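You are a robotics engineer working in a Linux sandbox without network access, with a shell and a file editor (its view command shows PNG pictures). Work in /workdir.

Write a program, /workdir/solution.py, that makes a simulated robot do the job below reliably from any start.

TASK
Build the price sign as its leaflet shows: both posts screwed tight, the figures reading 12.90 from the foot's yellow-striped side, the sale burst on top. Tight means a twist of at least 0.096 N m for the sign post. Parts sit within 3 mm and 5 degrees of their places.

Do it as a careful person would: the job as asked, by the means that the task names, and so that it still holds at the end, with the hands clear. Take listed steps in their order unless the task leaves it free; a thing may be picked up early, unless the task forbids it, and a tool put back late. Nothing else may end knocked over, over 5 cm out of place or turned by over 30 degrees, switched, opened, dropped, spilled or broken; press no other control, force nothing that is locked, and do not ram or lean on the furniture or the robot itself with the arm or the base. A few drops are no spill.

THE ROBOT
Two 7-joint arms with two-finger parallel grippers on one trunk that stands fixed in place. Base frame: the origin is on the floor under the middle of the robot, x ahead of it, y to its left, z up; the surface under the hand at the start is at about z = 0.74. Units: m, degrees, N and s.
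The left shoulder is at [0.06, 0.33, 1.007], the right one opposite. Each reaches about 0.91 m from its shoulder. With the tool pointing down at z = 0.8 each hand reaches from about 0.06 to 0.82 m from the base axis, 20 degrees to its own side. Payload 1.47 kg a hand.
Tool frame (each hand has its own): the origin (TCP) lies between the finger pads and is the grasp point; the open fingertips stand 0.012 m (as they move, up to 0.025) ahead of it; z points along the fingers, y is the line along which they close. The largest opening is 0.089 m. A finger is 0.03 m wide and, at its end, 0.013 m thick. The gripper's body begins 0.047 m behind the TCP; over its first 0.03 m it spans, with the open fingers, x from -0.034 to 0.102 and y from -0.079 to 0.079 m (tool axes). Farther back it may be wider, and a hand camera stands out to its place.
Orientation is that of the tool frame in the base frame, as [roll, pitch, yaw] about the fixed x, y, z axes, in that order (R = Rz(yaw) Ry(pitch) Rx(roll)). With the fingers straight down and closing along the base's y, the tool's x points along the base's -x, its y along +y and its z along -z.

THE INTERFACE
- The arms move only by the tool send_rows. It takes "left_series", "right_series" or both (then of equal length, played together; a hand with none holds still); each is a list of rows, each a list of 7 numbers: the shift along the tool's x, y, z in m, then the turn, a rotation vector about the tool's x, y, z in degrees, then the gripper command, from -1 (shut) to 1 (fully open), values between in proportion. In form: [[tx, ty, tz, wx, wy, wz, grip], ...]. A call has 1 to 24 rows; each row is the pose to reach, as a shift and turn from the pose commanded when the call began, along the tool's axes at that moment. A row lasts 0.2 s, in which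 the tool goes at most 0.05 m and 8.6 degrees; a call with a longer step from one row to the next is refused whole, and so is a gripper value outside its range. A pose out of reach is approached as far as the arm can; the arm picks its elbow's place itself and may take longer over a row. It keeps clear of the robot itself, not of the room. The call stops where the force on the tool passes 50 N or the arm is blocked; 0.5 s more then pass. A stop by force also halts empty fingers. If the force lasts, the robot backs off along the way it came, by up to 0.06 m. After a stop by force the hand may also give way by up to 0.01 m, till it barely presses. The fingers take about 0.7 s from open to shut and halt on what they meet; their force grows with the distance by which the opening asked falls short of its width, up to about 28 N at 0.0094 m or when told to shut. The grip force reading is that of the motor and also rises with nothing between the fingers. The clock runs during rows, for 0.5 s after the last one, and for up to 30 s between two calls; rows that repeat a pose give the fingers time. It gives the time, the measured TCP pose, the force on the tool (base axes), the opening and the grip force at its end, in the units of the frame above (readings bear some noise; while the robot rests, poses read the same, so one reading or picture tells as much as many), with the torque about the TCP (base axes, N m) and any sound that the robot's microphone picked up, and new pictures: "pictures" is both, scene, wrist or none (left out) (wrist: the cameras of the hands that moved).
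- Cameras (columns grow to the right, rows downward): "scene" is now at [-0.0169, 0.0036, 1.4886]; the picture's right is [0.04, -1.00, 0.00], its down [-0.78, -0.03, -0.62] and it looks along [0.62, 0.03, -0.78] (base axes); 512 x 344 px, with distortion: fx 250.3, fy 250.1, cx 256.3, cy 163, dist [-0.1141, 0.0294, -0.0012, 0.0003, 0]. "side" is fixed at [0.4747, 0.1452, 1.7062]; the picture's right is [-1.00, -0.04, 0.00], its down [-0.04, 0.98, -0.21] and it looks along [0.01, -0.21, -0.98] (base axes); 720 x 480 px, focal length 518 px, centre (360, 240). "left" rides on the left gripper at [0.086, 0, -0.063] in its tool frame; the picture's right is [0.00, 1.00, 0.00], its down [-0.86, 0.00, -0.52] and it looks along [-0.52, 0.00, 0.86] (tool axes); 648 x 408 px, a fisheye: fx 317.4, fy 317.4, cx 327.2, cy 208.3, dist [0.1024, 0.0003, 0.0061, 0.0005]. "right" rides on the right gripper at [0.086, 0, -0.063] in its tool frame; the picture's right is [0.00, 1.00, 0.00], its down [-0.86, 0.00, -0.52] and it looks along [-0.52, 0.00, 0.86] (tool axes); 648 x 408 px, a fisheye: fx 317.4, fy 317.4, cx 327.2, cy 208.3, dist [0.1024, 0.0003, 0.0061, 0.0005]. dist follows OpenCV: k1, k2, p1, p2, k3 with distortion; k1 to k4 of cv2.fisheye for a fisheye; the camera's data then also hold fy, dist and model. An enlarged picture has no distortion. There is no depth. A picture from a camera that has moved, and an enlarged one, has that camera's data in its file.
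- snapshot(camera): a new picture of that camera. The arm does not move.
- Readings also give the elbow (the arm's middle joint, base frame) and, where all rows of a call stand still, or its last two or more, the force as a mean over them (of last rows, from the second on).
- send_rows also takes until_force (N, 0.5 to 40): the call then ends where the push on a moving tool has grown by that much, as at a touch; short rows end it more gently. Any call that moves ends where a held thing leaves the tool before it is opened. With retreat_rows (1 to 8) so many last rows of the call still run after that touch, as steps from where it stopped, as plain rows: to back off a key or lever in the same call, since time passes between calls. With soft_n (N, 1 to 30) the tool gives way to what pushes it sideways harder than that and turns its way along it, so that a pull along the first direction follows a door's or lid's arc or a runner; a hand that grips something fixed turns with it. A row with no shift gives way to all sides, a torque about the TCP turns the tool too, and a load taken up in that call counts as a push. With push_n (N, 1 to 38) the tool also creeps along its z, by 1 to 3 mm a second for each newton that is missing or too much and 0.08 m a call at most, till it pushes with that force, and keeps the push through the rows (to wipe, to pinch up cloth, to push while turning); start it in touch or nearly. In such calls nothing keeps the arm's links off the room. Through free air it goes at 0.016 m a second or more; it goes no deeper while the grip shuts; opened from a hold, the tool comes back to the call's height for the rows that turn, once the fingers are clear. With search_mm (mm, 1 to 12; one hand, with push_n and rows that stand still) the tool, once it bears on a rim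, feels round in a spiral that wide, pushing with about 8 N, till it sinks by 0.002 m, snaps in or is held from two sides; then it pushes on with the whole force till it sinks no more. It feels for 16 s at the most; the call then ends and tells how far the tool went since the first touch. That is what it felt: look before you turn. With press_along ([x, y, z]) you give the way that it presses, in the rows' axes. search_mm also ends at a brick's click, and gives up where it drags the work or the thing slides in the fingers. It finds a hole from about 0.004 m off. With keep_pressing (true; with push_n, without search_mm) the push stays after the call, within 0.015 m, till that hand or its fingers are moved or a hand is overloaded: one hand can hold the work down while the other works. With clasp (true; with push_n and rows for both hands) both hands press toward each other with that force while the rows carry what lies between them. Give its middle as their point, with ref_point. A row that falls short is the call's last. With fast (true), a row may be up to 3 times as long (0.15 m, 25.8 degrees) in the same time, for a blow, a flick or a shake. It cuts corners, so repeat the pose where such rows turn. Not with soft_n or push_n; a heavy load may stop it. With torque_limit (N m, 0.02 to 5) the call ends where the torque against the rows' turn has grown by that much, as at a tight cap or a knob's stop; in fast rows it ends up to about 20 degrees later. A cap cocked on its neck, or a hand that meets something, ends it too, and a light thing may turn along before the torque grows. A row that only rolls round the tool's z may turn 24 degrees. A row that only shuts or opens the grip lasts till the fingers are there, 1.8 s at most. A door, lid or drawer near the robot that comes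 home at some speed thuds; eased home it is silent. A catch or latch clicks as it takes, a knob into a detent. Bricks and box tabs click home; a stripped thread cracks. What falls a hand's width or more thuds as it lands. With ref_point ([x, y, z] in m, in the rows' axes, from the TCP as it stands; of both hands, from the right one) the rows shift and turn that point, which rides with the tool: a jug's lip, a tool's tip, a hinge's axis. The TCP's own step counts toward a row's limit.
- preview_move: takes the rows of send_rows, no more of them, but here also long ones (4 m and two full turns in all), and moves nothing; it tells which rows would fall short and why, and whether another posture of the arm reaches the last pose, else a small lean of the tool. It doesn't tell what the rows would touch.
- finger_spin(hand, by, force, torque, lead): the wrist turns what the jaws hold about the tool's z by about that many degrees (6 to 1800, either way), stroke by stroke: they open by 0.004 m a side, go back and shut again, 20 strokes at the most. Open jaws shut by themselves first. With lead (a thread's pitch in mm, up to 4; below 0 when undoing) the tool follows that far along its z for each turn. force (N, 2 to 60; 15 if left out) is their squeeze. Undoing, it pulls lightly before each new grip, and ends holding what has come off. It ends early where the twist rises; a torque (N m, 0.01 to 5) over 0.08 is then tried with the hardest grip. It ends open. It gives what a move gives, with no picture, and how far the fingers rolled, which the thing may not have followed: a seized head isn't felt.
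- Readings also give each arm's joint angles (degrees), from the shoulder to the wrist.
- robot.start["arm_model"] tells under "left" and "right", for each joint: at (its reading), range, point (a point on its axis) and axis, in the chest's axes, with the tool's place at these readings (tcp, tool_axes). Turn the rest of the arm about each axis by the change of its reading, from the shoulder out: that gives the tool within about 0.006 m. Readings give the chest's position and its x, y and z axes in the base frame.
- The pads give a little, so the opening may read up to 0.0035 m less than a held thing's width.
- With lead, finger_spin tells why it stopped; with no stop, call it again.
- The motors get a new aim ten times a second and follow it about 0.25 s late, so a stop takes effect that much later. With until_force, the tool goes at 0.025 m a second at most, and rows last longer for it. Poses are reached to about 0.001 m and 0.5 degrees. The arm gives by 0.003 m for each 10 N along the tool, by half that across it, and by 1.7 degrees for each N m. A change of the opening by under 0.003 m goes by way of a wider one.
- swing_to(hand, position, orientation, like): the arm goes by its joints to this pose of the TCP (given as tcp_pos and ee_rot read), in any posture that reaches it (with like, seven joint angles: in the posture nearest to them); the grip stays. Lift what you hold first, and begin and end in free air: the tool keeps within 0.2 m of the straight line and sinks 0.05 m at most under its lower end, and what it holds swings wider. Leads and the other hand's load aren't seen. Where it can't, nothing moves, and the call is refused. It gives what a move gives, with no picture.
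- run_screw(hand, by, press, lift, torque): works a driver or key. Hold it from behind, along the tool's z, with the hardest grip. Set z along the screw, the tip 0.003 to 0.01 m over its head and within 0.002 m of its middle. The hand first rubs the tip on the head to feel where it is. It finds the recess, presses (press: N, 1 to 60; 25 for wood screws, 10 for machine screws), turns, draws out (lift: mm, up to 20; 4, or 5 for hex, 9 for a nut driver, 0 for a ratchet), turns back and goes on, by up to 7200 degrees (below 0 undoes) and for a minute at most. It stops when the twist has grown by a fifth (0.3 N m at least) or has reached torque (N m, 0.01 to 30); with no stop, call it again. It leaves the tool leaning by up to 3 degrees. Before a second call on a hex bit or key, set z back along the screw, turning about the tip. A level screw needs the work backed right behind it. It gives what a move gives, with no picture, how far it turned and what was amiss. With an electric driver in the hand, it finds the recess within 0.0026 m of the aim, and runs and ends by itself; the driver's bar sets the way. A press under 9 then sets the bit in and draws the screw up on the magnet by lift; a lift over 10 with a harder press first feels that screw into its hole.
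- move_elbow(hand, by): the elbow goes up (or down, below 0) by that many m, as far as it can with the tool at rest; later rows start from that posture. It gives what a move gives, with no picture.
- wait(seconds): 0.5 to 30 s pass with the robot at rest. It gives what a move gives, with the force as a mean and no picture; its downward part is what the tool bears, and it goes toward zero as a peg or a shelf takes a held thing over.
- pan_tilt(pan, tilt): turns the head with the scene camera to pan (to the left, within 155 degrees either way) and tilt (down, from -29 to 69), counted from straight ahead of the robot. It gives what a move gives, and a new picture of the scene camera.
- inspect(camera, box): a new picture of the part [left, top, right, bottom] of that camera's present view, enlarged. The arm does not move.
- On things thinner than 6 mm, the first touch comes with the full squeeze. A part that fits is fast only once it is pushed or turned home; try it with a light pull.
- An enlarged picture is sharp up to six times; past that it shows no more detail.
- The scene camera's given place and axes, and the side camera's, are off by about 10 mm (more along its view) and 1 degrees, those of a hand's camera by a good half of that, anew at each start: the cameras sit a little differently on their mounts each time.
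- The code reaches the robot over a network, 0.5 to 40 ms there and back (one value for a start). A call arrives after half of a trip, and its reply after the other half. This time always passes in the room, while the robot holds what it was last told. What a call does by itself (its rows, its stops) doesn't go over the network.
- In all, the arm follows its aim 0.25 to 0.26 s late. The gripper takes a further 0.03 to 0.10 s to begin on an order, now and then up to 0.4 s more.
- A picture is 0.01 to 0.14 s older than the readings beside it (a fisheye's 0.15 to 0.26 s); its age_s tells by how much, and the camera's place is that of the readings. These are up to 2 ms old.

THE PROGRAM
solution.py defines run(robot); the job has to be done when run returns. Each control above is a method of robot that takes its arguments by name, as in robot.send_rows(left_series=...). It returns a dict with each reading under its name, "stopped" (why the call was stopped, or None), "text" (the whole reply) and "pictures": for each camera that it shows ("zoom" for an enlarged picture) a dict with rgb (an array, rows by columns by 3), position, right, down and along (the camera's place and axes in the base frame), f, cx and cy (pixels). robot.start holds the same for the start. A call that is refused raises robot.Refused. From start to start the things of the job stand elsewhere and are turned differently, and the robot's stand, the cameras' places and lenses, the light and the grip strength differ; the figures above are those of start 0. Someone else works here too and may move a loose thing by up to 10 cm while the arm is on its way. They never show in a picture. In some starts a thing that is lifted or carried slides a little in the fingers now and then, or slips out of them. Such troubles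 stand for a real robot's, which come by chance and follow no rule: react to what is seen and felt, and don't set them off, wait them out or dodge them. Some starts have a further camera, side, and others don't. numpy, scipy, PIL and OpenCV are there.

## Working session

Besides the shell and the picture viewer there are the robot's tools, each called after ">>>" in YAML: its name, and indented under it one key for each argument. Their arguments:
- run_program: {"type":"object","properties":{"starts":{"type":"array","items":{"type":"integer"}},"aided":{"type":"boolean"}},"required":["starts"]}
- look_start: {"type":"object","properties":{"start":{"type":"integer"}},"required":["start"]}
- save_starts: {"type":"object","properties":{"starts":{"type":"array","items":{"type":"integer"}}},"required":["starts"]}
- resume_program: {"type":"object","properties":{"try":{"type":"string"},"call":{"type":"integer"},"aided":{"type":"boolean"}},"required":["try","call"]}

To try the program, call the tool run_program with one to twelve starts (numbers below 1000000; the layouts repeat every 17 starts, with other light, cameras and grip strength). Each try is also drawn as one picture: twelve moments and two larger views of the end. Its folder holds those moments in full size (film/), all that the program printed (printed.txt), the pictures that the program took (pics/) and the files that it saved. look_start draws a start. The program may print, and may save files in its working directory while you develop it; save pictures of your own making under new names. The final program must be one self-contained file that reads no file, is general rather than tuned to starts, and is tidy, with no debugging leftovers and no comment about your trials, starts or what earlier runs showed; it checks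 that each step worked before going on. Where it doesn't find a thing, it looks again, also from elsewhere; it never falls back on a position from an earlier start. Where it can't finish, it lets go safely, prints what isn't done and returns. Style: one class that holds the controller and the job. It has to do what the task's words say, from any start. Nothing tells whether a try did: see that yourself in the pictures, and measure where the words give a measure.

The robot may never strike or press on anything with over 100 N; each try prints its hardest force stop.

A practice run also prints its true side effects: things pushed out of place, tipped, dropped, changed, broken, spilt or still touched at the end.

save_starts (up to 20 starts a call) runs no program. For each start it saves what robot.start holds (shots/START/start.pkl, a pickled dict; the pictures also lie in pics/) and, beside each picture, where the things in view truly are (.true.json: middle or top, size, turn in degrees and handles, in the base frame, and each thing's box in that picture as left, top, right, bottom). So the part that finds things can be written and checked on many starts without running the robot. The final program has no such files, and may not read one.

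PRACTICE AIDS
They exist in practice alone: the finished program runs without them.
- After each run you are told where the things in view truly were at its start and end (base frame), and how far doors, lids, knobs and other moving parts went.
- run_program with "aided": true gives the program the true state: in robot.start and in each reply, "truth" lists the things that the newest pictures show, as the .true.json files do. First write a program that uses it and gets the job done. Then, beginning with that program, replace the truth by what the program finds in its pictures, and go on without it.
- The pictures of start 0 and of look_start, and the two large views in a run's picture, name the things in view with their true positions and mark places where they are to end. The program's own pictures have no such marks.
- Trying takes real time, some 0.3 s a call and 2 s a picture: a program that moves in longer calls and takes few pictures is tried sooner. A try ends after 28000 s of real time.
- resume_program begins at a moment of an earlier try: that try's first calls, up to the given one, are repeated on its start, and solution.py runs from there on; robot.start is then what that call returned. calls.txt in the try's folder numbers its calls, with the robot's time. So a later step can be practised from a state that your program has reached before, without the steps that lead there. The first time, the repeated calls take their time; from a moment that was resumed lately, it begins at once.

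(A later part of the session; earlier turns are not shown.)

```bash
cd /workdir; ls; wc -l *.py; cat geo.py
```

```text
__pycache__
aid.py
core.py
ctl.py
dev.py
devx.py
geo.py
job.py
mont.py
my
pics
runs
shots
show.py
solution.py
start0
vis.py
  124 aid.py
  137 core.py
  157 ctl.py
   61 dev.py
   42 devx.py
  176 geo.py
   96 job.py
   11 mont.py
   18 show.py
   30 solution.py
   94 vis.py
  946 total
"""Builds the price sign: two posts, the rail, the figures 12.90 and the sale burst."""
from itertools import product
from types import SimpleNamespace as Record

import cv2
import numpy as np
from scipy.spatial.transform import Rotation

TABLE = 0.74
FULL_OPENING = 0.089
FINGERTIP = 0.025
HANDS = ("left", "right")


class Unfinished(Exception):
    """The job cannot go on."""


# Poses are 4 x 4 matrices; lengths are in metres and angles in degrees.

inverse = np.linalg.inv


def shift(x=0.0, y=0.0, z=0.0):
    pose = np.eye(4)
    pose[:3, 3] = x, y, z
    return pose


def turn(x=0.0, y=0.0, z=0.0):
    pose = np.eye(4)
    pose[:3, :3] = Rotation.from_rotvec([x, y, z], degrees=True).as_matrix()
    return pose


def apply(pose, points):
    return np.asarray(points) @ pose[:3, :3].T + pose[:3, 3]


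def turn_of(pose):
    return Rotation.from_matrix(pose[:3, :3]).as_rotvec(degrees=True)


def yaw_of(pose):
    return np.degrees(np.arctan2(pose[1, 0], pose[0, 0]))


def gap(first, second):
    """Distance and angle between two poses."""
    step = inverse(first) @ second
    return np.linalg.norm(step[:3, 3]), np.linalg.norm(turn_of(step))


def ramp(value, low, high):
    return np.clip((value - low) / (high - low), 0, 1)


def between(start, goal, step):
    """Poses on the straight way to the goal, at most a row apart."""
    way, swing = goal[:3, 3] - start[:3, 3], turn_of(inverse(start) @ goal)
    count = int(np.ceil(max(1, np.linalg.norm(way) / step, np.linalg.norm(swing) / 7)))
    return [shift(*way * t) @ start @ turn(*swing * t) for t in np.arange(1, count + 1) / count]


def hand_pose(point, azimuth, lean=0.0):
    """Fingers down at the point, the camera towards the azimuth, the body leaning to that side."""
    return shift(*point) @ turn(z=azimuth) @ turn(x=180) @ turn(y=-lean)


HAND_CAMERA = shift(0.086, 0, -0.063) @ turn(y=-31.1) @ turn(z=90)


def view_pose(point, azimuth, elevation, distance):
    """The tool pose at which the hand's camera looks at the point."""
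    pose = hand_pose(point, azimuth, 58.9 - elevation)
    camera = pose @ HAND_CAMERA
    return shift(*(point - camera[:3, 2] * distance - camera[:3, 3])) @ pose


def hand_spheres(opening):
    """Balls (x, y, z, radius) in the tool frame that fill the fingers, and the rest of the hand."""
    tip = FINGERTIP - 0.013 * ramp(opening, 0.04, FULL_OPENING) ** 2
    finger = [(0.0125, 0.003, 0.003, 0.003), (0.0125, 0.003, 0.012, 0.003), (0.0125, 0.003, 0.025, 0.003),
              (0.009, 0.007, 0.017, 0.007), (0.009, 0.007, 0.032, 0.007), (0.007, 0.01, 0.047, 0.009)]
    fingers = [(i * x, j * (opening / 2 + y), tip - z, r) for x, y, z, r in finger for i in (-1, 0, 1) for j in (-1, 1)]
    halves = [(0, opening / 2 + 0.022, tip - 0.063, 0.011), (0, 0.072, -0.056, 0.012), (0, 0.076, -0.072, 0.013),
              (0.012, 0.034, -0.064, 0.019), (-0.012, 0.034, -0.064, 0.019), (0, 0.018, -0.1, 0.037)]
    body = [(x, j * y, z, r) for x, y, z, r in halves for j in (-1, 1)]
    body += [(0.012, 0, -0.064, 0.019), (-0.012, 0, -0.064, 0.019), (-0.04, 0, -0.103, 0.028), (0.09, 0, -0.08, 0.027),
             (0.055, 0, -0.105, 0.015), (0, 0, -0.155, 0.055), (0, 0, -0.21, 0.06)]
    return np.array(fingers), np.array(body)


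def arm_chain(arm, angles):
    """For each set of joint angles: the joints' points, their axes and the tool pose."""
    rotation, offset = np.tile(np.eye(3), (len(angles), 1, 1)), np.zeros((len(angles), 3))
    points, axes = [], []
    for point, axis, change in zip(arm.points, arm.axes, np.radians(angles - arm.at).T):
        points.append(rotation @ point + offset)
        axes.append(rotation @ axis)
        rotation = rotation @ Rotation.from_rotvec(change[:, None] * axis).as_matrix()
        offset = points[-1] - rotation @ point
    tool = np.tile(np.eye(4), (len(angles), 1, 1))
    tool[:, :3, :3], tool[:, :3, 3] = rotation @ arm.tool, rotation @ arm.tcp + offset
    return np.stack(points, 1), np.stack(axes, 1), tool


def arm_solve(arm, poses):
    """Joint angles with the elbow up for each tool pose, and the degrees left to the nearest limit."""
    goal, goal_z = poses[:, :3, 3], poses[:, :3, 2]
    way = goal - 0.25 * goal_z - arm.points[0]
    angles = np.tile([0.0, 25.0, -20.0, 95.0, 0.0, 70.0, 0.0], (len(poses), 1))
    angles[:, 0] = arm.axes[0][2] * np.degrees(np.arctan2(way[:, 1], way[:, 0])) + 20
    free = [0, 1, 3, 4, 5]
    for _ in range(16):
        points, axes, tool = arm_chain(arm, angles)
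        tcp, z = tool[:, :3, 3], tool[:, :3, 2]
        error = np.hstack([goal - tcp, 0.2 * (goal_z - z)])
        slope = np.dstack([np.cross(axes, tcp[:, None] - points), 0.2 * np.cross(axes, z[:, None])])[:, free]
        step = np.linalg.solve(slope @ slope.transpose(0, 2, 1) + 2e-4 * np.eye(5), slope @ error[..., None])[..., 0]
        angles[:, free] += np.degrees(step / np.maximum(1, np.abs(step).max(1, keepdims=True) / 0.35))
        angles[:, 3] = np.maximum(angles[:, 3], 30)
    x, goal_x = tool[:, :3, 0], poses[:, :3, 0]
    angles[:, 6] = np.degrees(np.arctan2((np.cross(x, goal_x) * axes[:, 6]).sum(1), (x * goal_x).sum(1)))
    spare = np.minimum(np.minimum(angles - arm.range[:, 0], arm.range[:, 1] - angles).min(1) - 8, angles[:, 3] - 38)
    return angles, np.where(np.abs(error).max(1) < 1e-3, spare, -1)


# The parts. Each has its origin under its middle, x along its width and its front towards -y.

def block(length, width, bottom, top, x=0.0, y=0.0):
    return np.array([(x + i * length / 2, y + j * width / 2, z) for i in (-1, 1) for j in (-1, 1) for z in (bottom, top)])


def rod(radius, bottom, top):
    return np.array([(radius * np.cos(a), radius * np.sin(a), z) for a in np.radians(range(0, 360, 30)) for z in (bottom, top)])


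def star():
    """The burst's head: its core and its twelve spikes."""
    angles = np.radians(range(0, 360, 15))
    reach = np.tile([1, 0.77], 12)
    rim = np.c_[0.056 * reach * np.cos(angles), 0.094 + 0.035 * reach * np.sin(angles)]
    pieces = [rim[1::2]] + [rim[[i - 1, i, i + 1]] for i in range(0, 24, 2)]
    return [np.array([(x, y, z) for x, z in piece for y in (-0.002, 0.002)]) for piece in pieces]


def pinch(tip, azimuth, lean):
    """A grasp with the fingertips at that point of the part."""
    return hand_pose(tip, azimuth, lean) @ shift(z=-FINGERTIP)


STUDS = (-0.06, 0.06)
SOCKETS = dict(zip("1290", (-0.0787, -0.034, 0.034, 0.0787)))
PEGS = (-0.04, 0.04)
TRAIL = 0.135
RACK_SLOTS = 0.067 * (np.arange(6) - 2.5)
FOOT_TOP, POST_BODY, SOCKET_FLOOR, HOLDER_FLOOR = 0.017, 0.07, 0.015, 0.008

FOOT = Record(solids=[block(0.199, 0.09, 0, FOOT_TOP)] + [block(0.008, 0.008, 0, 0.029, x) for x in STUDS])
POST = Record(solids=[rod(0.01, 0, POST_BODY), rod(0.004, POST_BODY, 0.083)], depth=0.012, turns=range(0, 360, 30),
              grasps=[(pinch((0, 0, 0.02), a, 0), 0.02) for a in range(0, 360, 30)])
RAIL = Record(solids=[block(0.204, 0.022, 0, SOCKET_FLOOR), block(0.0193, 0.0115, SOCKET_FLOOR, 0.039)]
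              + [block(0.043, 0.0113, SOCKET_FLOOR, 0.0295, x) for x in SOCKETS.values()], depth=0.013, turns=(0, 180),
              grasps=[(pinch((0, 0, 0.018 + 0.016 * abs(np.sin(np.radians(lean)))), a, lean), 0.0115)
                      for a in (0, 180) for lean in (0, 12, -12, -24, -36)])
TILE = Record(solids=[block(0.036, 0.0045, 0, 0.056)], depth=0.015, turns=(0,),
              grasps=[(pinch((0, 0, 0.0185 + abs(lean) / 4000), a, lean), 0.0045)
                      for a in (0, 180) for lean in (0, 12, -12, 24, -24, -36)])
BURST = Record(solids=[block(0.012, 0.004, 0, 0.07)] + star(), depth=0.025, turns=(0, 180),
               grasps=[(pinch((0, 0, 0.094), a, lean) @ shift(z=0.02 - abs(lean) / 2000), 0.004)
                       for a in (0, 180) for lean in (0, 15, -15, -30, -40, -50, -60)])
RACK = Record(solids=[block(0.41, 0.03, 0, HOLDER_FLOOR)] + [block(0.044, 0.013, 0, 0.023, x) for x in RACK_SLOTS])
HOLDER = Record(solids=[block(0.13, 0.05, 0, HOLDER_FLOOR)] + [block(0.02, 0.02, 0, 0.02, x) for x in PEGS])
STAND = Record(solids=[block(0.06, 0.04, 0, HOLDER_FLOOR), block(0.026, 0.018, 0, 0.034)])
LEAFLET = Record(solids=[block(0.43, 0.02, -0.02, 0.3, y=0.01)])
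```

```bash
cd /workdir; cat ctl.py; cat job.py
```

```text
from geo import *


class Controller:
    def __init__(self, robot):
        self.robot = robot
        self.now = robot.start
        chest = np.array(self.now["chest position"])
        self.arms = {hand: Record(
            at=np.array(model["at"]), range=np.array(model["range"]), points=model["point"] + chest,
            axes=model["axis"] / np.linalg.norm(model["axis"], axis=1, keepdims=True), tcp=model["tcp"] + chest,
            tool=Rotation.from_matrix(np.transpose(model["tool_axes"])).as_matrix())
            for hand, model in robot.start["arm_model"].items()}
        self.opening = dict.fromkeys(HANDS, FULL_OPENING)
        self.hand = None
        self.load = None
        self.parts = []

    # Moving the arms

    def call(self, name, **arguments):
        reply = getattr(self.robot, name)(**arguments)
        if "left_tcp_pos" in reply:
            self.now = reply
        return reply

    def reading(self, name):
        return np.array(self.now[f"{self.hand}_{name}"])

    def tool(self):
        pose = shift(*self.reading("tcp_pos"))
        pose[:3, :3] = Rotation.from_euler("xyz", self.reading("ee_rot"), degrees=True).as_matrix()
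        return pose

    def rows(self, path, **options):
        """Sends the poses as rows; returns why the call was stopped, if it was."""
        back, grip = inverse(self.tool()), 2 * self.opening[self.hand] / FULL_OPENING - 1
        series = [[float(v) for v in (*(back @ pose)[:3, 3], *turn_of(back @ pose), grip)] for pose in path]
        return self.call("send_rows", **{self.hand + "_series": series}, **options)["stopped"]

    def line(self, goal, step=0.02, **options):
        path = between(self.tool(), goal, step) + [goal]
        for first in range(0, len(path), 24):
            stopped = self.rows(path[first:first + 24], **options)
            if stopped:
                return stopped
        return None

    def settle(self, goal):
        """Goes straight to the goal and takes out what error is left."""
        for _ in range(3):
            distance, angle = gap(self.tool(), goal)
            if distance < 0.0006 and angle < 0.5:
                break
            self.line(goal, 0.012)

    def jaws(self, opening):
        self.opening[self.hand] = min(opening, FULL_OPENING)
        self.rows([self.tool()] * 2)
        return self.reading("gripper_width")

    def swing(self, goal):
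        angles = arm_solve(self.arms[self.hand], goal[None])[0][0]
        orientation = Rotation.from_matrix(goal[:3, :3]).as_euler("xyz", degrees=True)
        stopped = self.call("swing_to", hand=self.hand, position=goal[:3, 3].tolist(),
                            orientation=orientation.tolist(), like=angles.tolist())["stopped"]
        self.rows([self.tool()])
        return stopped

    def travel(self, goal):
        """Takes the hand to the goal, as high over the things on the table as is needed."""
        arm, start = self.arms[self.hand], self.tool()

        def raised(pose, rise):
            inward = (arm.points[0] - pose[:3, 3]) * (1, 1, 0)
            return shift(*inward * max(0, rise - 0.04) * 0.6) @ shift(z=rise) @ pose

        def room(rises):
            first, last = raised(start, rises[0]), raised(goal, rises[1])
            ends, spare = arm_solve(arm, np.array([first, last]))
            if spare[1] < 0 or (rises[0] and spare[0] < 0):
                return -1
            if not rises[0]:
                ends[0] = self.reading("joint angles")
            arc = self.clearance(self.hand, np.linspace(*ends, 40), self.opening[self.hand], load=self.load)
            legs = arm_solve(arm, np.array(between(start, first, 0.02) + between(goal, last, 0.02)))[0]
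            return min(np.min(arc), np.min(self.clearance(self.hand, legs, self.opening[self.hand], load=self.load)) + 0.02)

        rises = max(product((0, 0.04, 0.09, 0.15), repeat=2), key=lambda r: min(room(r), 0.025) - 0.02 * sum(r))
        self.log("travel", rises, round(room(rises), 3))
        if rises[0]:
            self.line(raised(start, rises[0]))
        self.swing(raised(goal, rises[1]))
        if rises[1]:
            self.line(goal)

    def rest_pose(self, hand):
        side = 1 if hand == "left" else -1
        return hand_pose((0.25, 0.36 * side, 1.08), -120 * side)

    def use(self, hand):
        """Makes this the working hand; the other one gets out of the way."""
        if self.hand not in (None, hand):
            self.travel(self.rest_pose(self.hand))
        self.hand = hand

    # Planning

    def distances(self, points, without=(), table=True):
        """Distance of each point from the table and the things on it."""
        nearest = points[..., 2] - TABLE if table else np.inf
        for part in self.parts:
            if any(part is other for other in without):
                continue
            local = apply(inverse(part.pose), points)
            for solid in part.kind.solids:
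                beyond = np.maximum(solid.min(0) - local, local - solid.max(0))
                nearest = np.minimum(nearest, np.linalg.norm(np.maximum(beyond, 0), axis=-1))
        return nearest

    def clearance(self, hand, angles, opening, target=None, load=None):
        """For each posture, the room round the fingers and their load, and round the hand and arm."""
        joints, _, tools = arm_chain(self.arms[hand], angles)
        fingers, body = hand_spheres(opening)
        away = [load.part] if load else []
        if load:
            corners = apply(inverse(load.grasp), np.vstack(load.part.kind.solids))
            fingers = np.vstack([fingers, np.c_[corners, np.zeros(len(corners))]])
        near, far = (balls[:, :3] @ tools[:, :3, :3].transpose(0, 2, 1) + tools[:, None, :3, 3] for balls in (fingers, body))
        share = np.linspace(0, 1, 6)[:, None]
        forearm = joints[:, 3:4] * (1 - share) + joints[:, 5:6] * share
        return ((self.distances(near, away + [target]) - fingers[:, 3]).min(1),
                np.minimum((self.distances(far, away) - body[:, 3]).min(1), self.distances(forearm, away).min(1) - 0.07))

    def strain(self, hand, poses, opening, target=None):
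        """What it costs to put the tool at each pose: endless where it is out of reach or would collide."""
        angles, spare = arm_solve(self.arms[hand], poses)
        cost, reached = np.full(len(poses), np.inf), spare > 0
        if reached.any():
            fingers, body = self.clearance(hand, angles[reached], opening, target)
            tight = ramp(fingers, 0.004, 0) + 2 * ramp(body, 0.03, 0) ** 2 + ramp(spare[reached], 25, 0) ** 2
            cost[reached] = np.where((fingers > 0) & (body > 0.002), tight, np.inf)
        return cost

    def grasp_costs(self, part, poses):
        """Cost by pose of the part, hand and grasp of holding it there and lifting it clear."""
        kind, home = part.kind, part.pose
        costs = np.full((len(poses), len(HANDS), len(kind.grasps)), np.inf)
        grasps, widths = (np.array(column) for column in zip(*kind.grasps))
        tools = np.array(poses)[:, None] @ grasps
        part.pose = shift(z=-1)
        for (index, hand), width in product(enumerate(HANDS), set(widths)):
            low = tools[:, widths == width].reshape(-1, 4, 4)
            cost = sum(self.strain(hand, shift(z=rise) @ low, width + 0.016) for rise in (0, kind.depth + 0.03))
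            costs[:, index, widths == width] = cost.reshape(len(poses), -1)
        part.pose = home
        return costs + 4 * (1 - np.abs(tools[:, None, :, 2, 2]))
from ctl import *


class Job(Controller):
    def seat_of(self, part):
        return self.foot.pose @ part.seat

    def rests(self, part):
        """Places where the part can be put down in order to take it anew."""
        if part.kind is RAIL:
            spots = np.array([shift(x, y, self.foot.pose[2, 3]) @ turn(z=yaw_of(self.rack.pose) + a) for x, y, a in
                              product(np.arange(0.3, 0.76, 0.03), np.arange(-0.3, 0.31, 0.03), range(0, 180, 30))])
            spine = spots[:, None, :3, 3] + np.linspace(-0.11, 0.11, 12)[:, None] * spots[:, None, :3, 0]
            return list(spots[(self.distances(spine, [part], table=False).min(1) > 0.03) & self.bare(spine).all(1)])
        others = [other for other in self.parts if other.kind is part.kind and other is not part]
        holder, places = {id(TILE): (self.rack, RACK_SLOTS), id(POST): (self.holder, PEGS), id(BURST): (self.stand, [0])}[id(part.kind)]
        spots = [holder.pose @ shift(x, 0, HOLDER_FLOOR) for x in places]
        return [spot @ turn(z=a) for spot in spots if all(gap(spot, other.pose)[0] > 0.02 for other in others)
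                for a in (part.kind.turns if part.kind is not TILE else (0, 180))]

    def plan(self, part, relay=True, aside=False):
        """The cheapest first move towards the part's seat: straight there, or to a rest on the way."""
        seats = [self.seat_of(part) @ turn(z=a) for a in part.kind.turns]
        takes = [part.pose]
        if part.kind is RAIL:
            takes += [part.pose @ shift(z=0.03) @ turn(x=a) @ shift(z=-0.028) for a in (-16, -8, 8, 16)]
        take, put = self.grasp_costs(part, takes), self.grasp_costs(part, seats)
        take[1:] += 3
        goals, costs = seats, put
        if (aside or relay and np.isinf(take.min(0) + put.min(0)).all()) and (rests := self.rests(part)):
            costs = self.grasp_costs(part, rests)
            goals, costs = rests, costs + (costs + put.min(0)).min((1, 2), keepdims=True) + 3
        total = costs + take.min(0)
        goal, hand, grasp = np.unravel_index(total.argmin(), total.shape)
        return Record(cost=total.min(), hand=HANDS[hand], grasp=part.kind.grasps[grasp][0], width=part.kind.grasps[grasp][1],
                      take=inverse(part.pose) @ takes[take[:, hand, grasp].argmin()], goal=goals[goal], final=goals is seats)

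    def spin_pose(self, hand, post):
        """Where the hand has room to turn a quarter each way round the seated post, and at what cost."""
        poses = np.array([self.seat_of(post) @ pinch((0, 0, 0.043), a, 0) for a in range(0, 360, 10)])
        costs = self.strain(hand, poses, 0.03, post)
        windows = np.max([np.roll(costs, k) for k in range(-9, 10)], 0) + costs
        return windows.min(), poses[windows.argmin()]

    def hardship(self, foot_pose):
        """How hard the posts and the burst would be to fit with the foot standing there."""
        before = [(part, part.pose) for part in self.parts]
        self.foot.pose, cost = foot_pose, 0
        for part in self.posts:
            cost += min(self.spin_pose(hand, part)[0] for hand in HANDS)
        for part in self.posts + [self.rail] + self.figures:
            part.pose = self.seat_of(part)
        if np.isfinite(cost):
            cost += self.plan(self.burst, relay=False).cost
        for part, pose in before:
            part.pose = pose
        return cost

    def pulls(self):
        """Ways to draw the foot along by a stud; it trails behind the hand like a cart."""
        rim = np.array([(x, y, 0.005) for x in np.linspace(-0.1, 0.1, 11) for y in np.linspace(-0.045, 0.045, 5)])

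        def room(pose, *without):
            return self.distances(apply(pose, rim), (self.foot, *without), table=False).min()

        least = min(0.012, room(self.foot.pose) - 0.001)
        for stud, heading in product(STUDS, range(0, 360, 15)):
            way, pose, blocked = turn(z=heading)[:3, 0], self.foot.pose, False
            grips = np.array([hand_pose((0, 0, 0), heading + side) for side in (-90, 90)])
            for length in np.arange(0.015, 0.14, 0.015):
                swerve = np.degrees(0.015 * (way @ pose[:3, 1]) / TRAIL) * np.sign(stud)
                pose = shift(*way * 0.015) @ pose @ shift(x=stud) @ turn(z=swerve) @ shift(x=-stud)
                if room(pose, self.rail) < least:
                    break
                blocked = blocked or room(pose) < least
                yield Record(stud=(stud, 0, FOOT_TOP + FINGERTIP + 0.002), way=way * length, grips=grips, pose=pose,
                             blocked=blocked, cost=10 * length + 1.5 * blocked + 200 * max(0, self.stretch(pose) - 0.68))

    def stretch(self, foot_pose):
        """The larger of the studs' distances from the nearer shoulder."""
        return max(min(np.linalg.norm((apply(foot_pose, (x, 0, 0)) - arm.points[0])[:2]) for arm in self.arms.values()) for x in STUDS)

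    def best_pull(self):
        found = []
        for pull in sorted(self.pulls(), key=lambda pull: pull.cost):
            grips = shift(*apply(self.foot.pose, pull.stud)) @ pull.grips
            costs = np.array([self.strain(hand, grips, 0.03) + self.strain(hand, shift(*pull.way) @ grips, 0.008, self.foot)
                              for hand in HANDS])
            if np.isfinite(costs).any():
                hand, side = np.unravel_index(costs.argmin(), costs.shape)
                pull.hand, pull.grip = HANDS[hand], pull.grips[side]
                pull.cost += min(20, self.hardship(pull.pose))
                found.append(pull)
                if len(found) == 24:
                    break
        return min(found, key=lambda pull: pull.cost, default=None)
```

```bash
cd /workdir; cat aid.py; cat vis.py; cat devx.py; cat show.py; cat /tmp/reach.py
```

```text
from job import *
import pickle
from devx import fish
NAMES={'5':'five','9':'nine','1':'one','0':'zero','7':'seven','2':'two'}
class Aid(Job):
    def __init__(s,robot):
        super().__init__(robot); s.f=open('log.txt','w'); s.out=[]; s.T={}; s.P=[]; s.note(robot.start)
    def log(s,*a): print(f"{s.now['t']:.0f}",*a,file=s.f,flush=True)
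    def note(s,r):
        s.fresh=r.get('truth') or []
        for t in s.fresh:
            if t['name']=='sign post': s.P=[p for p in s.P if np.linalg.norm(np.subtract(p['centre'],t['centre']))>.03]+[t]
            else: s.T[t['name']]=t
    def call(s,name,**a):
        r=super().call(name,**a)
        if r.get('pictures'): s.note(r)
        extra=[l[:260] for l in r['text'].split('\n') if not l.startswith(('t:','left','right','chest','head'))]
        if name not in('inspect','snapshot') and extra: s.log('  !',name,extra)
        return r
    def state(s,tag):
        n=s.now;h=s.hand; s.log(tag,h[0],n[h+'_tcp_pos'],n[h+'_ee_rot'],'F',n.get(h+'_mean force',n[h+'_wrist_force']),'M',n[h+'_moment'],'w',n[h+'_gripper_width'],n[h+'_grasp_force'])
    def zoom(s,tag,P,half=170):
        u=fish(s.tool()@HAND_CAMERA,P)[0]
        r=s.call('inspect',camera=s.hand,box=[int(max(0,u[0]-half)),int(max(0,u[1]-half)),int(min(648,u[0]+half)),int(min(408,u[1]+half))])
        s.out.append(dict(tag=tag,cam=s.hand,pic=r['pictures']['zoom'],now={k:v for k,v in s.now.items() if k not in('pictures','truth')},truth=r.get('truth')))
    def true(s,part):
        c=[t for t in s.fresh if part.key in t['name'] and 'leaflet' not in t['name']]
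        p=(s.tool()@inverse(s.load.grasp) if s.load and s.load.part is part else part.pose)[:3,3]
        return min(c,key=lambda t:np.linalg.norm(t['centre']-p)) if c else None
    def tell(s,tag,part):
        t=s.true(part)
        if t is None: s.log(tag,part.key,'UNSEEN'); return
        h=np.vstack(part.kind.solids)[:,2].max()/2
        p=(s.tool()@inverse(s.load.grasp) if s.load and s.load.part is part else part.pose)
        d=(t['centre']-apply(p,(0,0,h)))@p[:3,:3]
        s.log(tag,part.key,t['centre'],t['yaw'],t['tilt'],t['foot_top_z'],'off',(d*1000).round(1),round((t['yaw']-yaw_of(p)+180)%360-180),'<<<<<' if np.linalg.norm(d)>.003 or t['tilt']>3 else '')
    def measure(s,part):
        t=s.true(part)
        if t is None: s.log('unseen',part.key); return 0
        new=shift(*t['centre'][:2],t['foot_top_z'][0])@turn(z=t['yaw']); d=gap(new,part.pose); part.pose=new
        if d[0]>.004: s.log('MOVED',part.key,d)
        return d[0]
    def survey(b):
        for h in HANDS: b.hand=h; b.swing(b.rest_pose(h))
        r=b.call('pan_tilt',pan=0,tilt=48); T=b.T
        r=b.call('inspect',camera='scene',box=[90,50,400,290])
        b.out.append(dict(tag='scene',cam='scene',pic=r['pictures']['zoom'],now={k:v for k,v in b.now.items() if k not in('pictures','truth')},truth=r.get('truth')))
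        P=lambda n,z=0:shift(*T[n]['centre'][:2],TABLE+z)@turn(z=T[n]['yaw'])
        five=P('figure five tile')
        b.foot=Record(key='foot',kind=FOOT,pose=P('sign foot')); b.rail=Record(key='rail',kind=RAIL,pose=P('figure rail'))
        b.rack=Record(kind=RACK,pose=five@shift(x=.1675))
        b.tiles={d:Record(key=NAMES[d],kind=TILE,pose=b.rack.pose@shift(x,0,.008)) for d,x in zip('591072',RACK_SLOTS)}
        b.posts=[Record(key='post',kind=POST,pose=five@shift(-.027,v,.008)) for v in(.145,.225)]
        b.burst=Record(key='burst',kind=BURST,pose=five@shift(.362,.198,.008))
        L=P('price sign leaflet') if 'price sign leaflet' in T else five@shift(.15,.41)
        b.leaflet=Record(kind=LEAFLET,pose=L@shift(y=-.0965)@turn(x=-27))
        b.holder=Record(kind=HOLDER,pose=five@shift(-.027,.185)@turn(z=90)); b.stand=Record(kind=STAND,pose=five@shift(.362,.198))
        b.parts=[b.foot,b.rail,b.rack,b.burst,b.leaflet,*b.tiles.values(),*b.posts,b.holder,b.stand]
        b.rail.seat=shift(z=FOOT_TOP+POST_BODY); b.burst.seat=b.rail.seat@shift(z=SOCKET_FLOOR); b.figures=[b.tiles[d] for d in SOCKETS]
        for p,x in zip(b.posts,STUDS): p.seat=shift(x,0,FOOT_TOP)
        for d,x in SOCKETS.items(): b.tiles[d].seat=b.rail.seat@shift(x,0,SOCKET_FLOOR)
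    def bare(s,P):
        q=apply(inverse(s.rack.pose),P); return (q[...,0]>-.26)&(q[...,0]<.33)&(q[...,1]>-.05)&(q[...,1]<.3)
    def draw(s):
        for k in range(6):
            h=s.hardship(s.foot.pose); s.log('HARD',round(h,1),round(s.stretch(s.foot.pose),3))
            if h<6 and s.stretch(s.foot.pose)<.7: return
            p=s.best_pull(); s.log('PULL',p.hand,p.way.round(3),p.blocked,round(p.cost,1),p.pose[:2,3].round(3),round(yaw_of(p.pose)))
            if p.blocked:
                s.parts.append(Record(kind=FOOT,pose=p.pose)); s.fit(s.rail,True); s.parts.pop(); continue
            s.use(p.hand); s.jaws(.03)
            at=lambda:shift(*apply(s.foot.pose,p.stud))@p.grip
            s.travel(shift(z=.04)@at()); s.zoom('pull',apply(s.tool(),(0,0,.06)),190)
            if s.measure(s.foot)>.004: continue
            s.line(at(),.01); s.settle(at()); s.jaws(0); s.state('stud')
            s.line(shift(*p.way)@s.tool(),.006); s.state('pulled'); s.jaws(.03); s.line(shift(z=.04)@s.tool())
            s.foot.pose=p.pose; s.zoom('pulled',apply(s.tool(),(0,0,.06)),190); s.tell('pulled',s.foot); s.measure(s.foot)
    def fit(s,part,aside=False):
        for attempt in range(4):
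            m=s.plan(part,aside=aside); s.log('PLAN',part.key,m.hand,round(m.cost,1),m.final)
            if np.isinf(m.cost): raise Unfinished(part.key)
            s.use(m.hand); s.jaws(m.width+.016)
            at=lambda:part.pose@m.take@m.grasp
            s.travel(shift(z=.055)@at()); s.zoom('pick',apply(part.pose,(0,0,.03)))
            if s.measure(part)>.004: continue
            s.settle(shift(z=.055)@at()); s.line(at(),.01); s.settle(at()); s.state('at')
            s.jaws(0); s.state('shut'); s.load=Record(part=part,grasp=inverse(part.pose@m.take)@s.tool())
            s.line(shift(z=.055)@s.tool(),.01); s.state('lifted'); s.zoom('lifted',apply(s.tool(),(0,0,.03))); s.tell('lifted',part)
            rel=inverse(s.foot.pose)@m.goal
            goal=lambda:(s.foot.pose@rel if m.final else m.goal)@s.load.grasp
            up=part.kind.depth+.012
            s.travel(shift(z=up)@goal()); s.settle(shift(z=up)@goal()); s.state('hover'); s.zoom('hover',apply(s.tool(),(0,0,.05)),190); s.tell('hover',part)
            if s.reading('gripper_width')<m.width-.003:
                s.log('LOST'); s.load=None; s.zoom('lost',apply(s.tool(),(0,0,.1)),200); s.travel(s.rest_pose(s.hand)); s.call('inspect',camera='scene',box=[90,50,400,290]); s.tell('lost',part); raise Unfinished('lost '+part.key)
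            if s.measure(s.foot)>.004: s.travel(shift(z=up)@goal())
            s.settle(shift(z=up)@goal())
            h=lambda:round(1000*(s.tool()[2,3]-goal()[2,3]),1)
            s.line(shift(z=-.004)@goal(),.002,until_force=3); s.state(f'touch {h()}')
            down=(-s.tool()[2,:3]).tolist()
            if h()>5.5 and m.final:
                s.rows([s.tool()]*2,push_n=6,search_mm=4,press_along=down); s.state(f'searched {h()}')
            if part.kind is not POST and m.final:
                for F in(6,):
                    s.rows([s.tool()]*5,push_n=F,press_along=down); s.state(f'pushed {F} {h()}')
            part.pose=s.tool()@inverse(s.load.grasp); s.load=None
            s.jaws(m.width+.012); s.zoom('put',apply(s.tool(),(0,0,.05)),190); s.tell('put',part)
            if part.kind is POST and m.final:
                c,p=s.spin_pose(s.hand,part); a=yaw_of(p)-yaw_of(s.tool())
                s.swing(shift(*s.tool()[:3,3])@turn(z=yaw_of(p))@turn(x=180))
                for k in range(3):
                    r=s.call('finger_spin',hand=s.hand,by=1440,lead=1.25,torque=.14); s.state('spun')
                    if 'torque' in (r['stopped'] or ''): break
            s.line(shift(z=.05)@s.tool(),.01)
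            part.pose=s.foot.pose@rel if m.final else m.goal
            s.zoom('after',apply(s.tool(),(0,0,.09)),190); s.tell('after',part)
            if m.final or aside: return
    def build(s):
        try:
            s.survey(); s.log('LEAFLET',s.T.get('price sign leaflet')); s.draw()
            order=sorted(s.figures,key=lambda t:-min(np.linalg.norm(s.seat_of(t)[:3,3]-a.points[0]) for a in s.arms.values()))
            for part in s.posts+[s.rail]+order+[s.burst]: s.fit(part)
            s.travel(s.rest_pose(s.hand)); s.call('inspect',camera='scene',box=[90,50,400,290])
        except Unfinished as e: print('unfinished',e)
        finally: pickle.dump(s.out,open('rec.pkl','wb'))
from core import *

def ramp(value, low, high):
    return np.clip((value - low) / (high - low), 0, 1)

def tints(rgb):
    logs = np.log(cv2.GaussianBlur(rgb.astype(np.float32), (0, 0), 0.8) + 4)
    warm, sunny = logs[..., 0] - logs[..., 1], logs[..., 1] - logs[..., 2]
    red = ramp(warm, 0.45, 0.85) * ramp(warm - sunny, -0.1, 0.2)
    yellow = ramp(sunny - warm, 0.4, 0.9)
    grey = ramp(warm + sunny, 0.55, 0.2) * ramp(warm, -0.35, -0.2) * ramp(warm, 0.35, 0.2)
    wood = ramp(warm + sunny, 0.3, 0.5) * ramp(sunny, 0.1, 0.25) * (1 - red) * (1 - yellow)
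    light = logs.mean(2) - np.average(logs.mean(2), weights=wood + 1e-3)
    pale, dark = grey * ramp(light, -0.2, 0.15), grey * ramp(light, 0.1, -0.3)
    return dict(red=red, yellow=yellow, grey=grey, wood=wood, pale=pale, dark=dark)

def block(x, y, z, at=(0, 0)):
    return np.array([[at[0] + i * x / 2, at[1] + j * y / 2, k] for i in (-1, 1) for j in (-1, 1) for k in z])

def project(view, points, camera=None):
    q = apply(inverse(view.camera if camera is None else camera), points)
    return view.f * q[..., :2] / np.maximum(q[..., 2:], 1e-3) + view.centre

def sample(image, pixels):
    pixels = pixels.astype(np.float32)
    return cv2.remap(image, pixels[..., 0], pixels[..., 1], cv2.INTER_LINEAR, borderMode=cv2.BORDER_CONSTANT)

def cover(view, solids):
    mask = np.zeros(view.rgb.shape[:2], np.float32)
    for solid in solids:
        pixels = np.clip(project(view, solid), -2e4, 2e4)
        cv2.fillConvexPoly(mask, cv2.convexHull(np.int32(np.round(pixels * 8))), 1.0, shift=3)
    return mask

def outline(view, pose, layers, reach, hidden=()):
    """Points on the part's outline, with where the picture shows them."""
    found, expected = [], 0
    blocked = cover(view, hidden)
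    for li, (tint, solids, floor) in enumerate(layers):
        inside = cover(view, [apply(pose, s) for s in solids])
        points, normals, ids = [], [], []
        for si, solid in enumerate(solids):
            pixels = project(view, apply(pose, solid))
            ring = cv2.convexHull(pixels.astype(np.float32), returnPoints=False)[:, 0]
            for a, b in zip(ring, np.roll(ring, -1)):
                way = pixels[b] - pixels[a]; length = np.linalg.norm(way)
                if length < 5 or length > 4000 or min(solid[a, 2], solid[b, 2]) < floor: continue
                count = max(1, int(length / 9)); t = (np.arange(count)[:, None] + 0.5) / count
                points.append(solid[a] * (1 - t) + solid[b] * t); normals.append(np.tile([way[1], -way[0]] / length, (count, 1)))
                ids.append(np.c_[np.tile([li,si,a,b],(count,1)),t])
        if not points: continue
        points, normals, ids = np.vstack(points), np.vstack(normals), np.vstack(ids)
        pixels = project(view, apply(pose, points))
        size = np.array(view.rgb.shape[1::-1])
        keep = np.all((pixels > 6) & (pixels < size - 7), 1)
        keep &= sample(inside, (pixels + 3 * normals)[None])[0] < 0.1
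        keep &= sample(blocked, (pixels - 2 * normals)[None])[0] < 0.1
        points, normals, pixels, ids = points[keep], normals[keep], pixels[keep], ids[keep]
        if not len(points): continue
        expected += len(points)
        steps = np.arange(-reach - 6, reach + 6.1, 0.5)
        line = pixels[:, None] + steps[:, None] * normals[:, None]
        side = normals[:, None, ::-1] * [1, -1]
        share, colour = (sum(sample(image, np.clip(line + k * side, 0, size - 1)) for k in (-2, 0, 2)) / 3 for image in (view.tints[tint], view.rgb))
        contrast = share[:, 7:-17] - share[:, 17:-7]
        best = np.argmax(contrast * np.exp(-0.5 * (steps[12:-12] / reach) ** 2), 1)
        rows = np.arange(len(points))[:, None]
        slope = np.linalg.norm(np.gradient(colour, axis=1), axis=2)
        near = best[:, None] + 12 + np.arange(-5, 6)
        peak = near[rows[:, 0], np.argmax(slope[rows, near], 1)]
        near = peak[:, None] + np.arange(-4, 5)
        weight = np.maximum(slope[rows, near] - 0.4 * slope[rows, peak[:, None]], 1e-6)
        offset = (weight * steps[near]).sum(1) / weight.sum(1)
        good = contrast[rows[:, 0], best] > 0.3
        found.append(np.c_[points, pixels + offset[:, None] * normals, normals, ids][good])
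    return (np.vstack(found) if found else np.zeros((0, 12))), expected

def nudge(change):
    return shift(*change[:3] / 1000) @ turn(*change[3:6])

def robust_solve(residual, spread, scale, start=None):
    """Gauss-Newton with Cauchy weights and a prior of the given spread on each unknown."""
    x = np.zeros(len(spread)) if start is None else start.copy()
    for _ in range(6):
        error = residual(x)
        slope = np.stack([(residual(x + 0.01 * e) - error) / 0.01 for e in np.eye(len(x))], 1)
        weighted = slope.T / (scale ** 2 + error ** 2)
        normal = weighted @ slope + np.diag(1 / np.square(spread))
        x -= np.linalg.solve(normal, weighted @ error + x / np.square(spread))
    return x, np.sqrt(np.diag(inverse(normal)))

def as_view(picture, camera):
    return Record(rgb=picture["rgb"].astype(np.float32), f=picture["f"], centre=np.array([picture["cx"], picture["cy"]]),
                  camera=camera, tints=tints(picture["rgb"]))
from core import *
import pickle
def fish(cam,P):
    q=apply(inverse(cam),np.atleast_2d(P)); r=np.hypot(q[:,0],q[:,1]); t=np.arctan2(r,q[:,2])
    td=t*(1+.1024*t**2+.0003*t**4+.0061*t**6)
    return np.array([327.2,208.3])+317.4*q[:,:2]*(td/np.maximum(r,1e-9))[:,None]
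class Dev(Core):
    def __init__(s,robot):
        super().__init__(robot); s.out=[]; s.T={}
        s.note(robot.start)
    def note(s,r):
        for t in r.get('truth',[]):
            if t['name']=='sign post': continue
            s.T[t['name']]=t
    def rec(s,tag,cam,r):
        s.note(r); p=r['pictures']['zoom'] if 'zoom' in r['pictures'] else r['pictures'][cam]
        s.out.append(dict(tag=tag,cam=cam,pic=p,now={k:v for k,v in s.now.items() if k not in('pictures','truth')},truth=r.get('truth')))
        return r
    def save(s): pickle.dump(s.out,open('rec.pkl','wb'))
    def zoom(s,tag,h,P,half):
        u=fish(s.tool(h)@HAND_CAMERA,P)[0]
        return s.rec(tag,h,s.call('inspect',camera=h,box=[int(max(0,u[0]-half)),int(max(0,u[1]-half)),int(min(648,u[0]+half)),int(min(408,u[1]+half))]))
    def park(s,h,swing=False):
        g=hand_pose([.25,.36 if h=='left' else -.36,1.08],-120 if h=='left' else 120)
        if swing:
            q=arm_solve(s.arms[h],g)[0][0]
            t=s.now['t']; r=s.call('swing_to',hand=h,position=g[:3,3].tolist(),orientation=Rotation.from_matrix(g[:3,:3]).as_euler('xyz',degrees=True).tolist(),like=q.tolist())
            print('swing',h,q.round(),s.joints(h),s.now['t']-t,r['stopped'])
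        else: s.go(h,g,1.0)
    def brief(b,h,r,tag=''):
        s=b.now
        extra=[l[:110] for l in r['text'].split('\n') if not l.startswith(('t:','left','right','chest','head'))]
        print(tag,'t',s['t'],s[h+'_tcp_pos'],s[h+'_ee_rot'],'F',s.get(h+'_mean force',s[h+'_wrist_force']),'M',s[h+'_moment'],'w',s[h+'_gripper_width'],s[h+'_grasp_force'],extra)
def tr(r,*names):
    for t in r.get('truth',[]):
        if any(n in t['name'] for n in names) and 'leaflet' not in t['name']: print('    ',t['name'],t['centre'],t.get('yaw'),t.get('tilt'),t.get('foot_top_z'))
def az(a): a=np.radians(a); return np.array([np.cos(a),np.sin(a),0.])
def swing(b,h,g):
    q,ok,_=arm_solve(b.arms[h],g)
    r=b.call('swing_to',hand=h,position=g[:3,3].tolist(),orientation=Rotation.from_matrix(g[:3,:3]).as_euler('xyz',degrees=True).tolist(),like=q[0].tolist())
    print('swing',h,ok[0],q[0].round(),(b.joints(h)-q[0]).round(),b.now['t'],r['stopped'] or '')
    return r
import sys,pickle,cv2,numpy as np
def montage(ims,cols,w,out):
    L=[]
    for name,im in ims:
        im=np.ascontiguousarray(im[:,:,::-1]); k=w/im.shape[1]; im=cv2.resize(im,(w,int(im.shape[0]*k)),interpolation=cv2.INTER_AREA if k<1 else cv2.INTER_CUBIC)
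        cv2.putText(im,str(name),(5,16),0,0.5,(0,255,255),1); L.append(im)
    rows=[]
    for i in range(0,len(L),cols):
        r=L[i:i+cols]; h=max(a.shape[0] for a in r)
        r=[np.pad(a,((0,h-a.shape[0]),(0,0),(0,0))) for a in r]; r+=[r[0]*0]*(cols-len(r)); rows.append(np.hstack(r))
    cv2.imwrite(out,np.vstack(rows))
if __name__=='__main__':
    out,cols,w,tags=sys.argv[1],int(sys.argv[2]),int(sys.argv[3]),sys.argv[4].split(',')
    ims=[]
    for d in sys.argv[5:]:
        for i,r in enumerate(pickle.load(open(f'/workdir/runs/{d}/rec.pkl','rb'))):
            if r['tag'] in tags or tags==['all'] or str(i) in tags: ims.append((f"{d[-7:]} {i} {r['tag']}",r['pic']['rgb']))
    montage(ims,cols,w,'/workdir/my/'+out)
import sys; sys.path.insert(0,'/workdir')
from job import *
import json,glob,pickle,time
np.set_printoptions(precision=2,suppress=True,linewidth=200)
def truth(s):
    T={};posts=[]
    for f in glob.glob(f'/workdir/shots/{s}/pics/*.true.json'):
        for t in json.load(open(f))['things']: T[t['name']]=t
    return T
def world(b,T):
    def bare(P):
        q=apply(inverse(b.rack.pose),P); return (q[...,0]>-.26)&(q[...,0]<.33)&(q[...,1]>-.05)&(q[...,1]<.3)
    b.bare=bare
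    P=lambda n,z=0:shift(*T[n]['centre'][:2],TABLE+z)@turn(z=T[n]['yaw'])
    five=P('figure five tile')
    b.foot=Record(name='foot',kind=FOOT,pose=P('sign foot')); b.rail=Record(name='rail',kind=RAIL,pose=P('figure rail'))
    b.rack=Record(name='rack',kind=RACK,pose=five@shift(x=.1675))
    b.tiles={d:Record(name=d,kind=TILE,pose=b.rack.pose@shift(x,0,.008)) for d,x in zip('591072',RACK_SLOTS)}
    b.posts=[Record(name='post',kind=POST,pose=five@shift(-.027,v,.008)) for v in(.145,.225)]
    b.burst=Record(name='burst',kind=BURST,pose=five@shift(.362,.198,.008))
    L=P('price sign leaflet') if 'price sign leaflet' in T else b.foot.pose
    if 'price sign leaflet' not in T:
        v=apply(inverse(five)@b.foot.pose,FOOT.solids[0])[:,1].max(); L=five@shift(.15,max(v+.03,.28)+.0965)
    b.leaflet=Record(name='leaflet',kind=LEAFLET,pose=L@shift(y=-.0965)@turn(x=-27))
    b.holder=Record(name='holder',kind=HOLDER,pose=five@shift(-.027,.185)@turn(z=90)); b.stand=Record(name='stand',kind=STAND,pose=five@shift(.362,.198))
    b.parts=[b.foot,b.rail,b.rack,b.burst,b.leaflet,*b.tiles.values(),*b.posts,b.holder,b.stand]
    b.rail.seat=shift(z=FOOT_TOP+POST_BODY); b.burst.seat=b.rail.seat@shift(z=SOCKET_FLOOR); b.figures=[b.tiles[d] for d in SOCKETS]
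    for p,x in zip(b.posts,STUDS): p.seat=shift(x,0,FOOT_TOP)
    for d,x in SOCKETS.items(): b.tiles[d].seat=b.rail.seat@shift(x,0,SOCKET_FLOOR)
if __name__=='__main__':
  for s in map(int,sys.argv[1:]) if sys.argv[1:] else range(17):
    b=Job(Record(start=pickle.load(open(f'/workdir/shots/{s}/start.pkl','rb')))); world(b,truth(s)); out=[]; t=time.time()
    h=b.hardship(b.foot.pose); out.append(f'st {b.stretch(b.foot.pose):.3f} h {h:.1f}')
    for k in range(3):
        if h<6 and b.stretch(b.foot.pose)<.7: break
        p=b.best_pull()
        if p is None: out.append('NOPULL'); break
        
        if p.blocked:
            b.parts.append(Record(kind=FOOT,pose=p.pose)); m=b.plan(b.rail,aside=True); b.parts.pop(); b.rail.pose=m.goal; out.append(f'aside {m.hand} {m.cost:.1f} {m.goal[:2,3].round(2)} {yaw_of(m.goal):.0f}')
        b.foot.pose=p.pose; h=b.hardship(p.pose); out.append(f'pull {p.hand[0]} {(p.way[:2]*1000).round()} st {b.stretch(p.pose):.3f} h {h:.1f} |')
    order=sorted(b.figures,key=lambda t:-min(np.linalg.norm(b.seat_of(t)[:3,3]-a.points[0]) for a in b.arms.values()))
    for part in b.posts+[b.rail]+order+[b.burst]:
        p=b.plan(part)
        out.append(f"{part.name}:{p.hand[0].upper()}{np.degrees(np.arccos(min(1,-p.grasp[2,2]))):.0f}/{p.cost:.1f}{'' if p.final else '*'}")
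        part.pose=b.seat_of(part)
    print(s,' '.join(out),round(time.time()-t,1))
```

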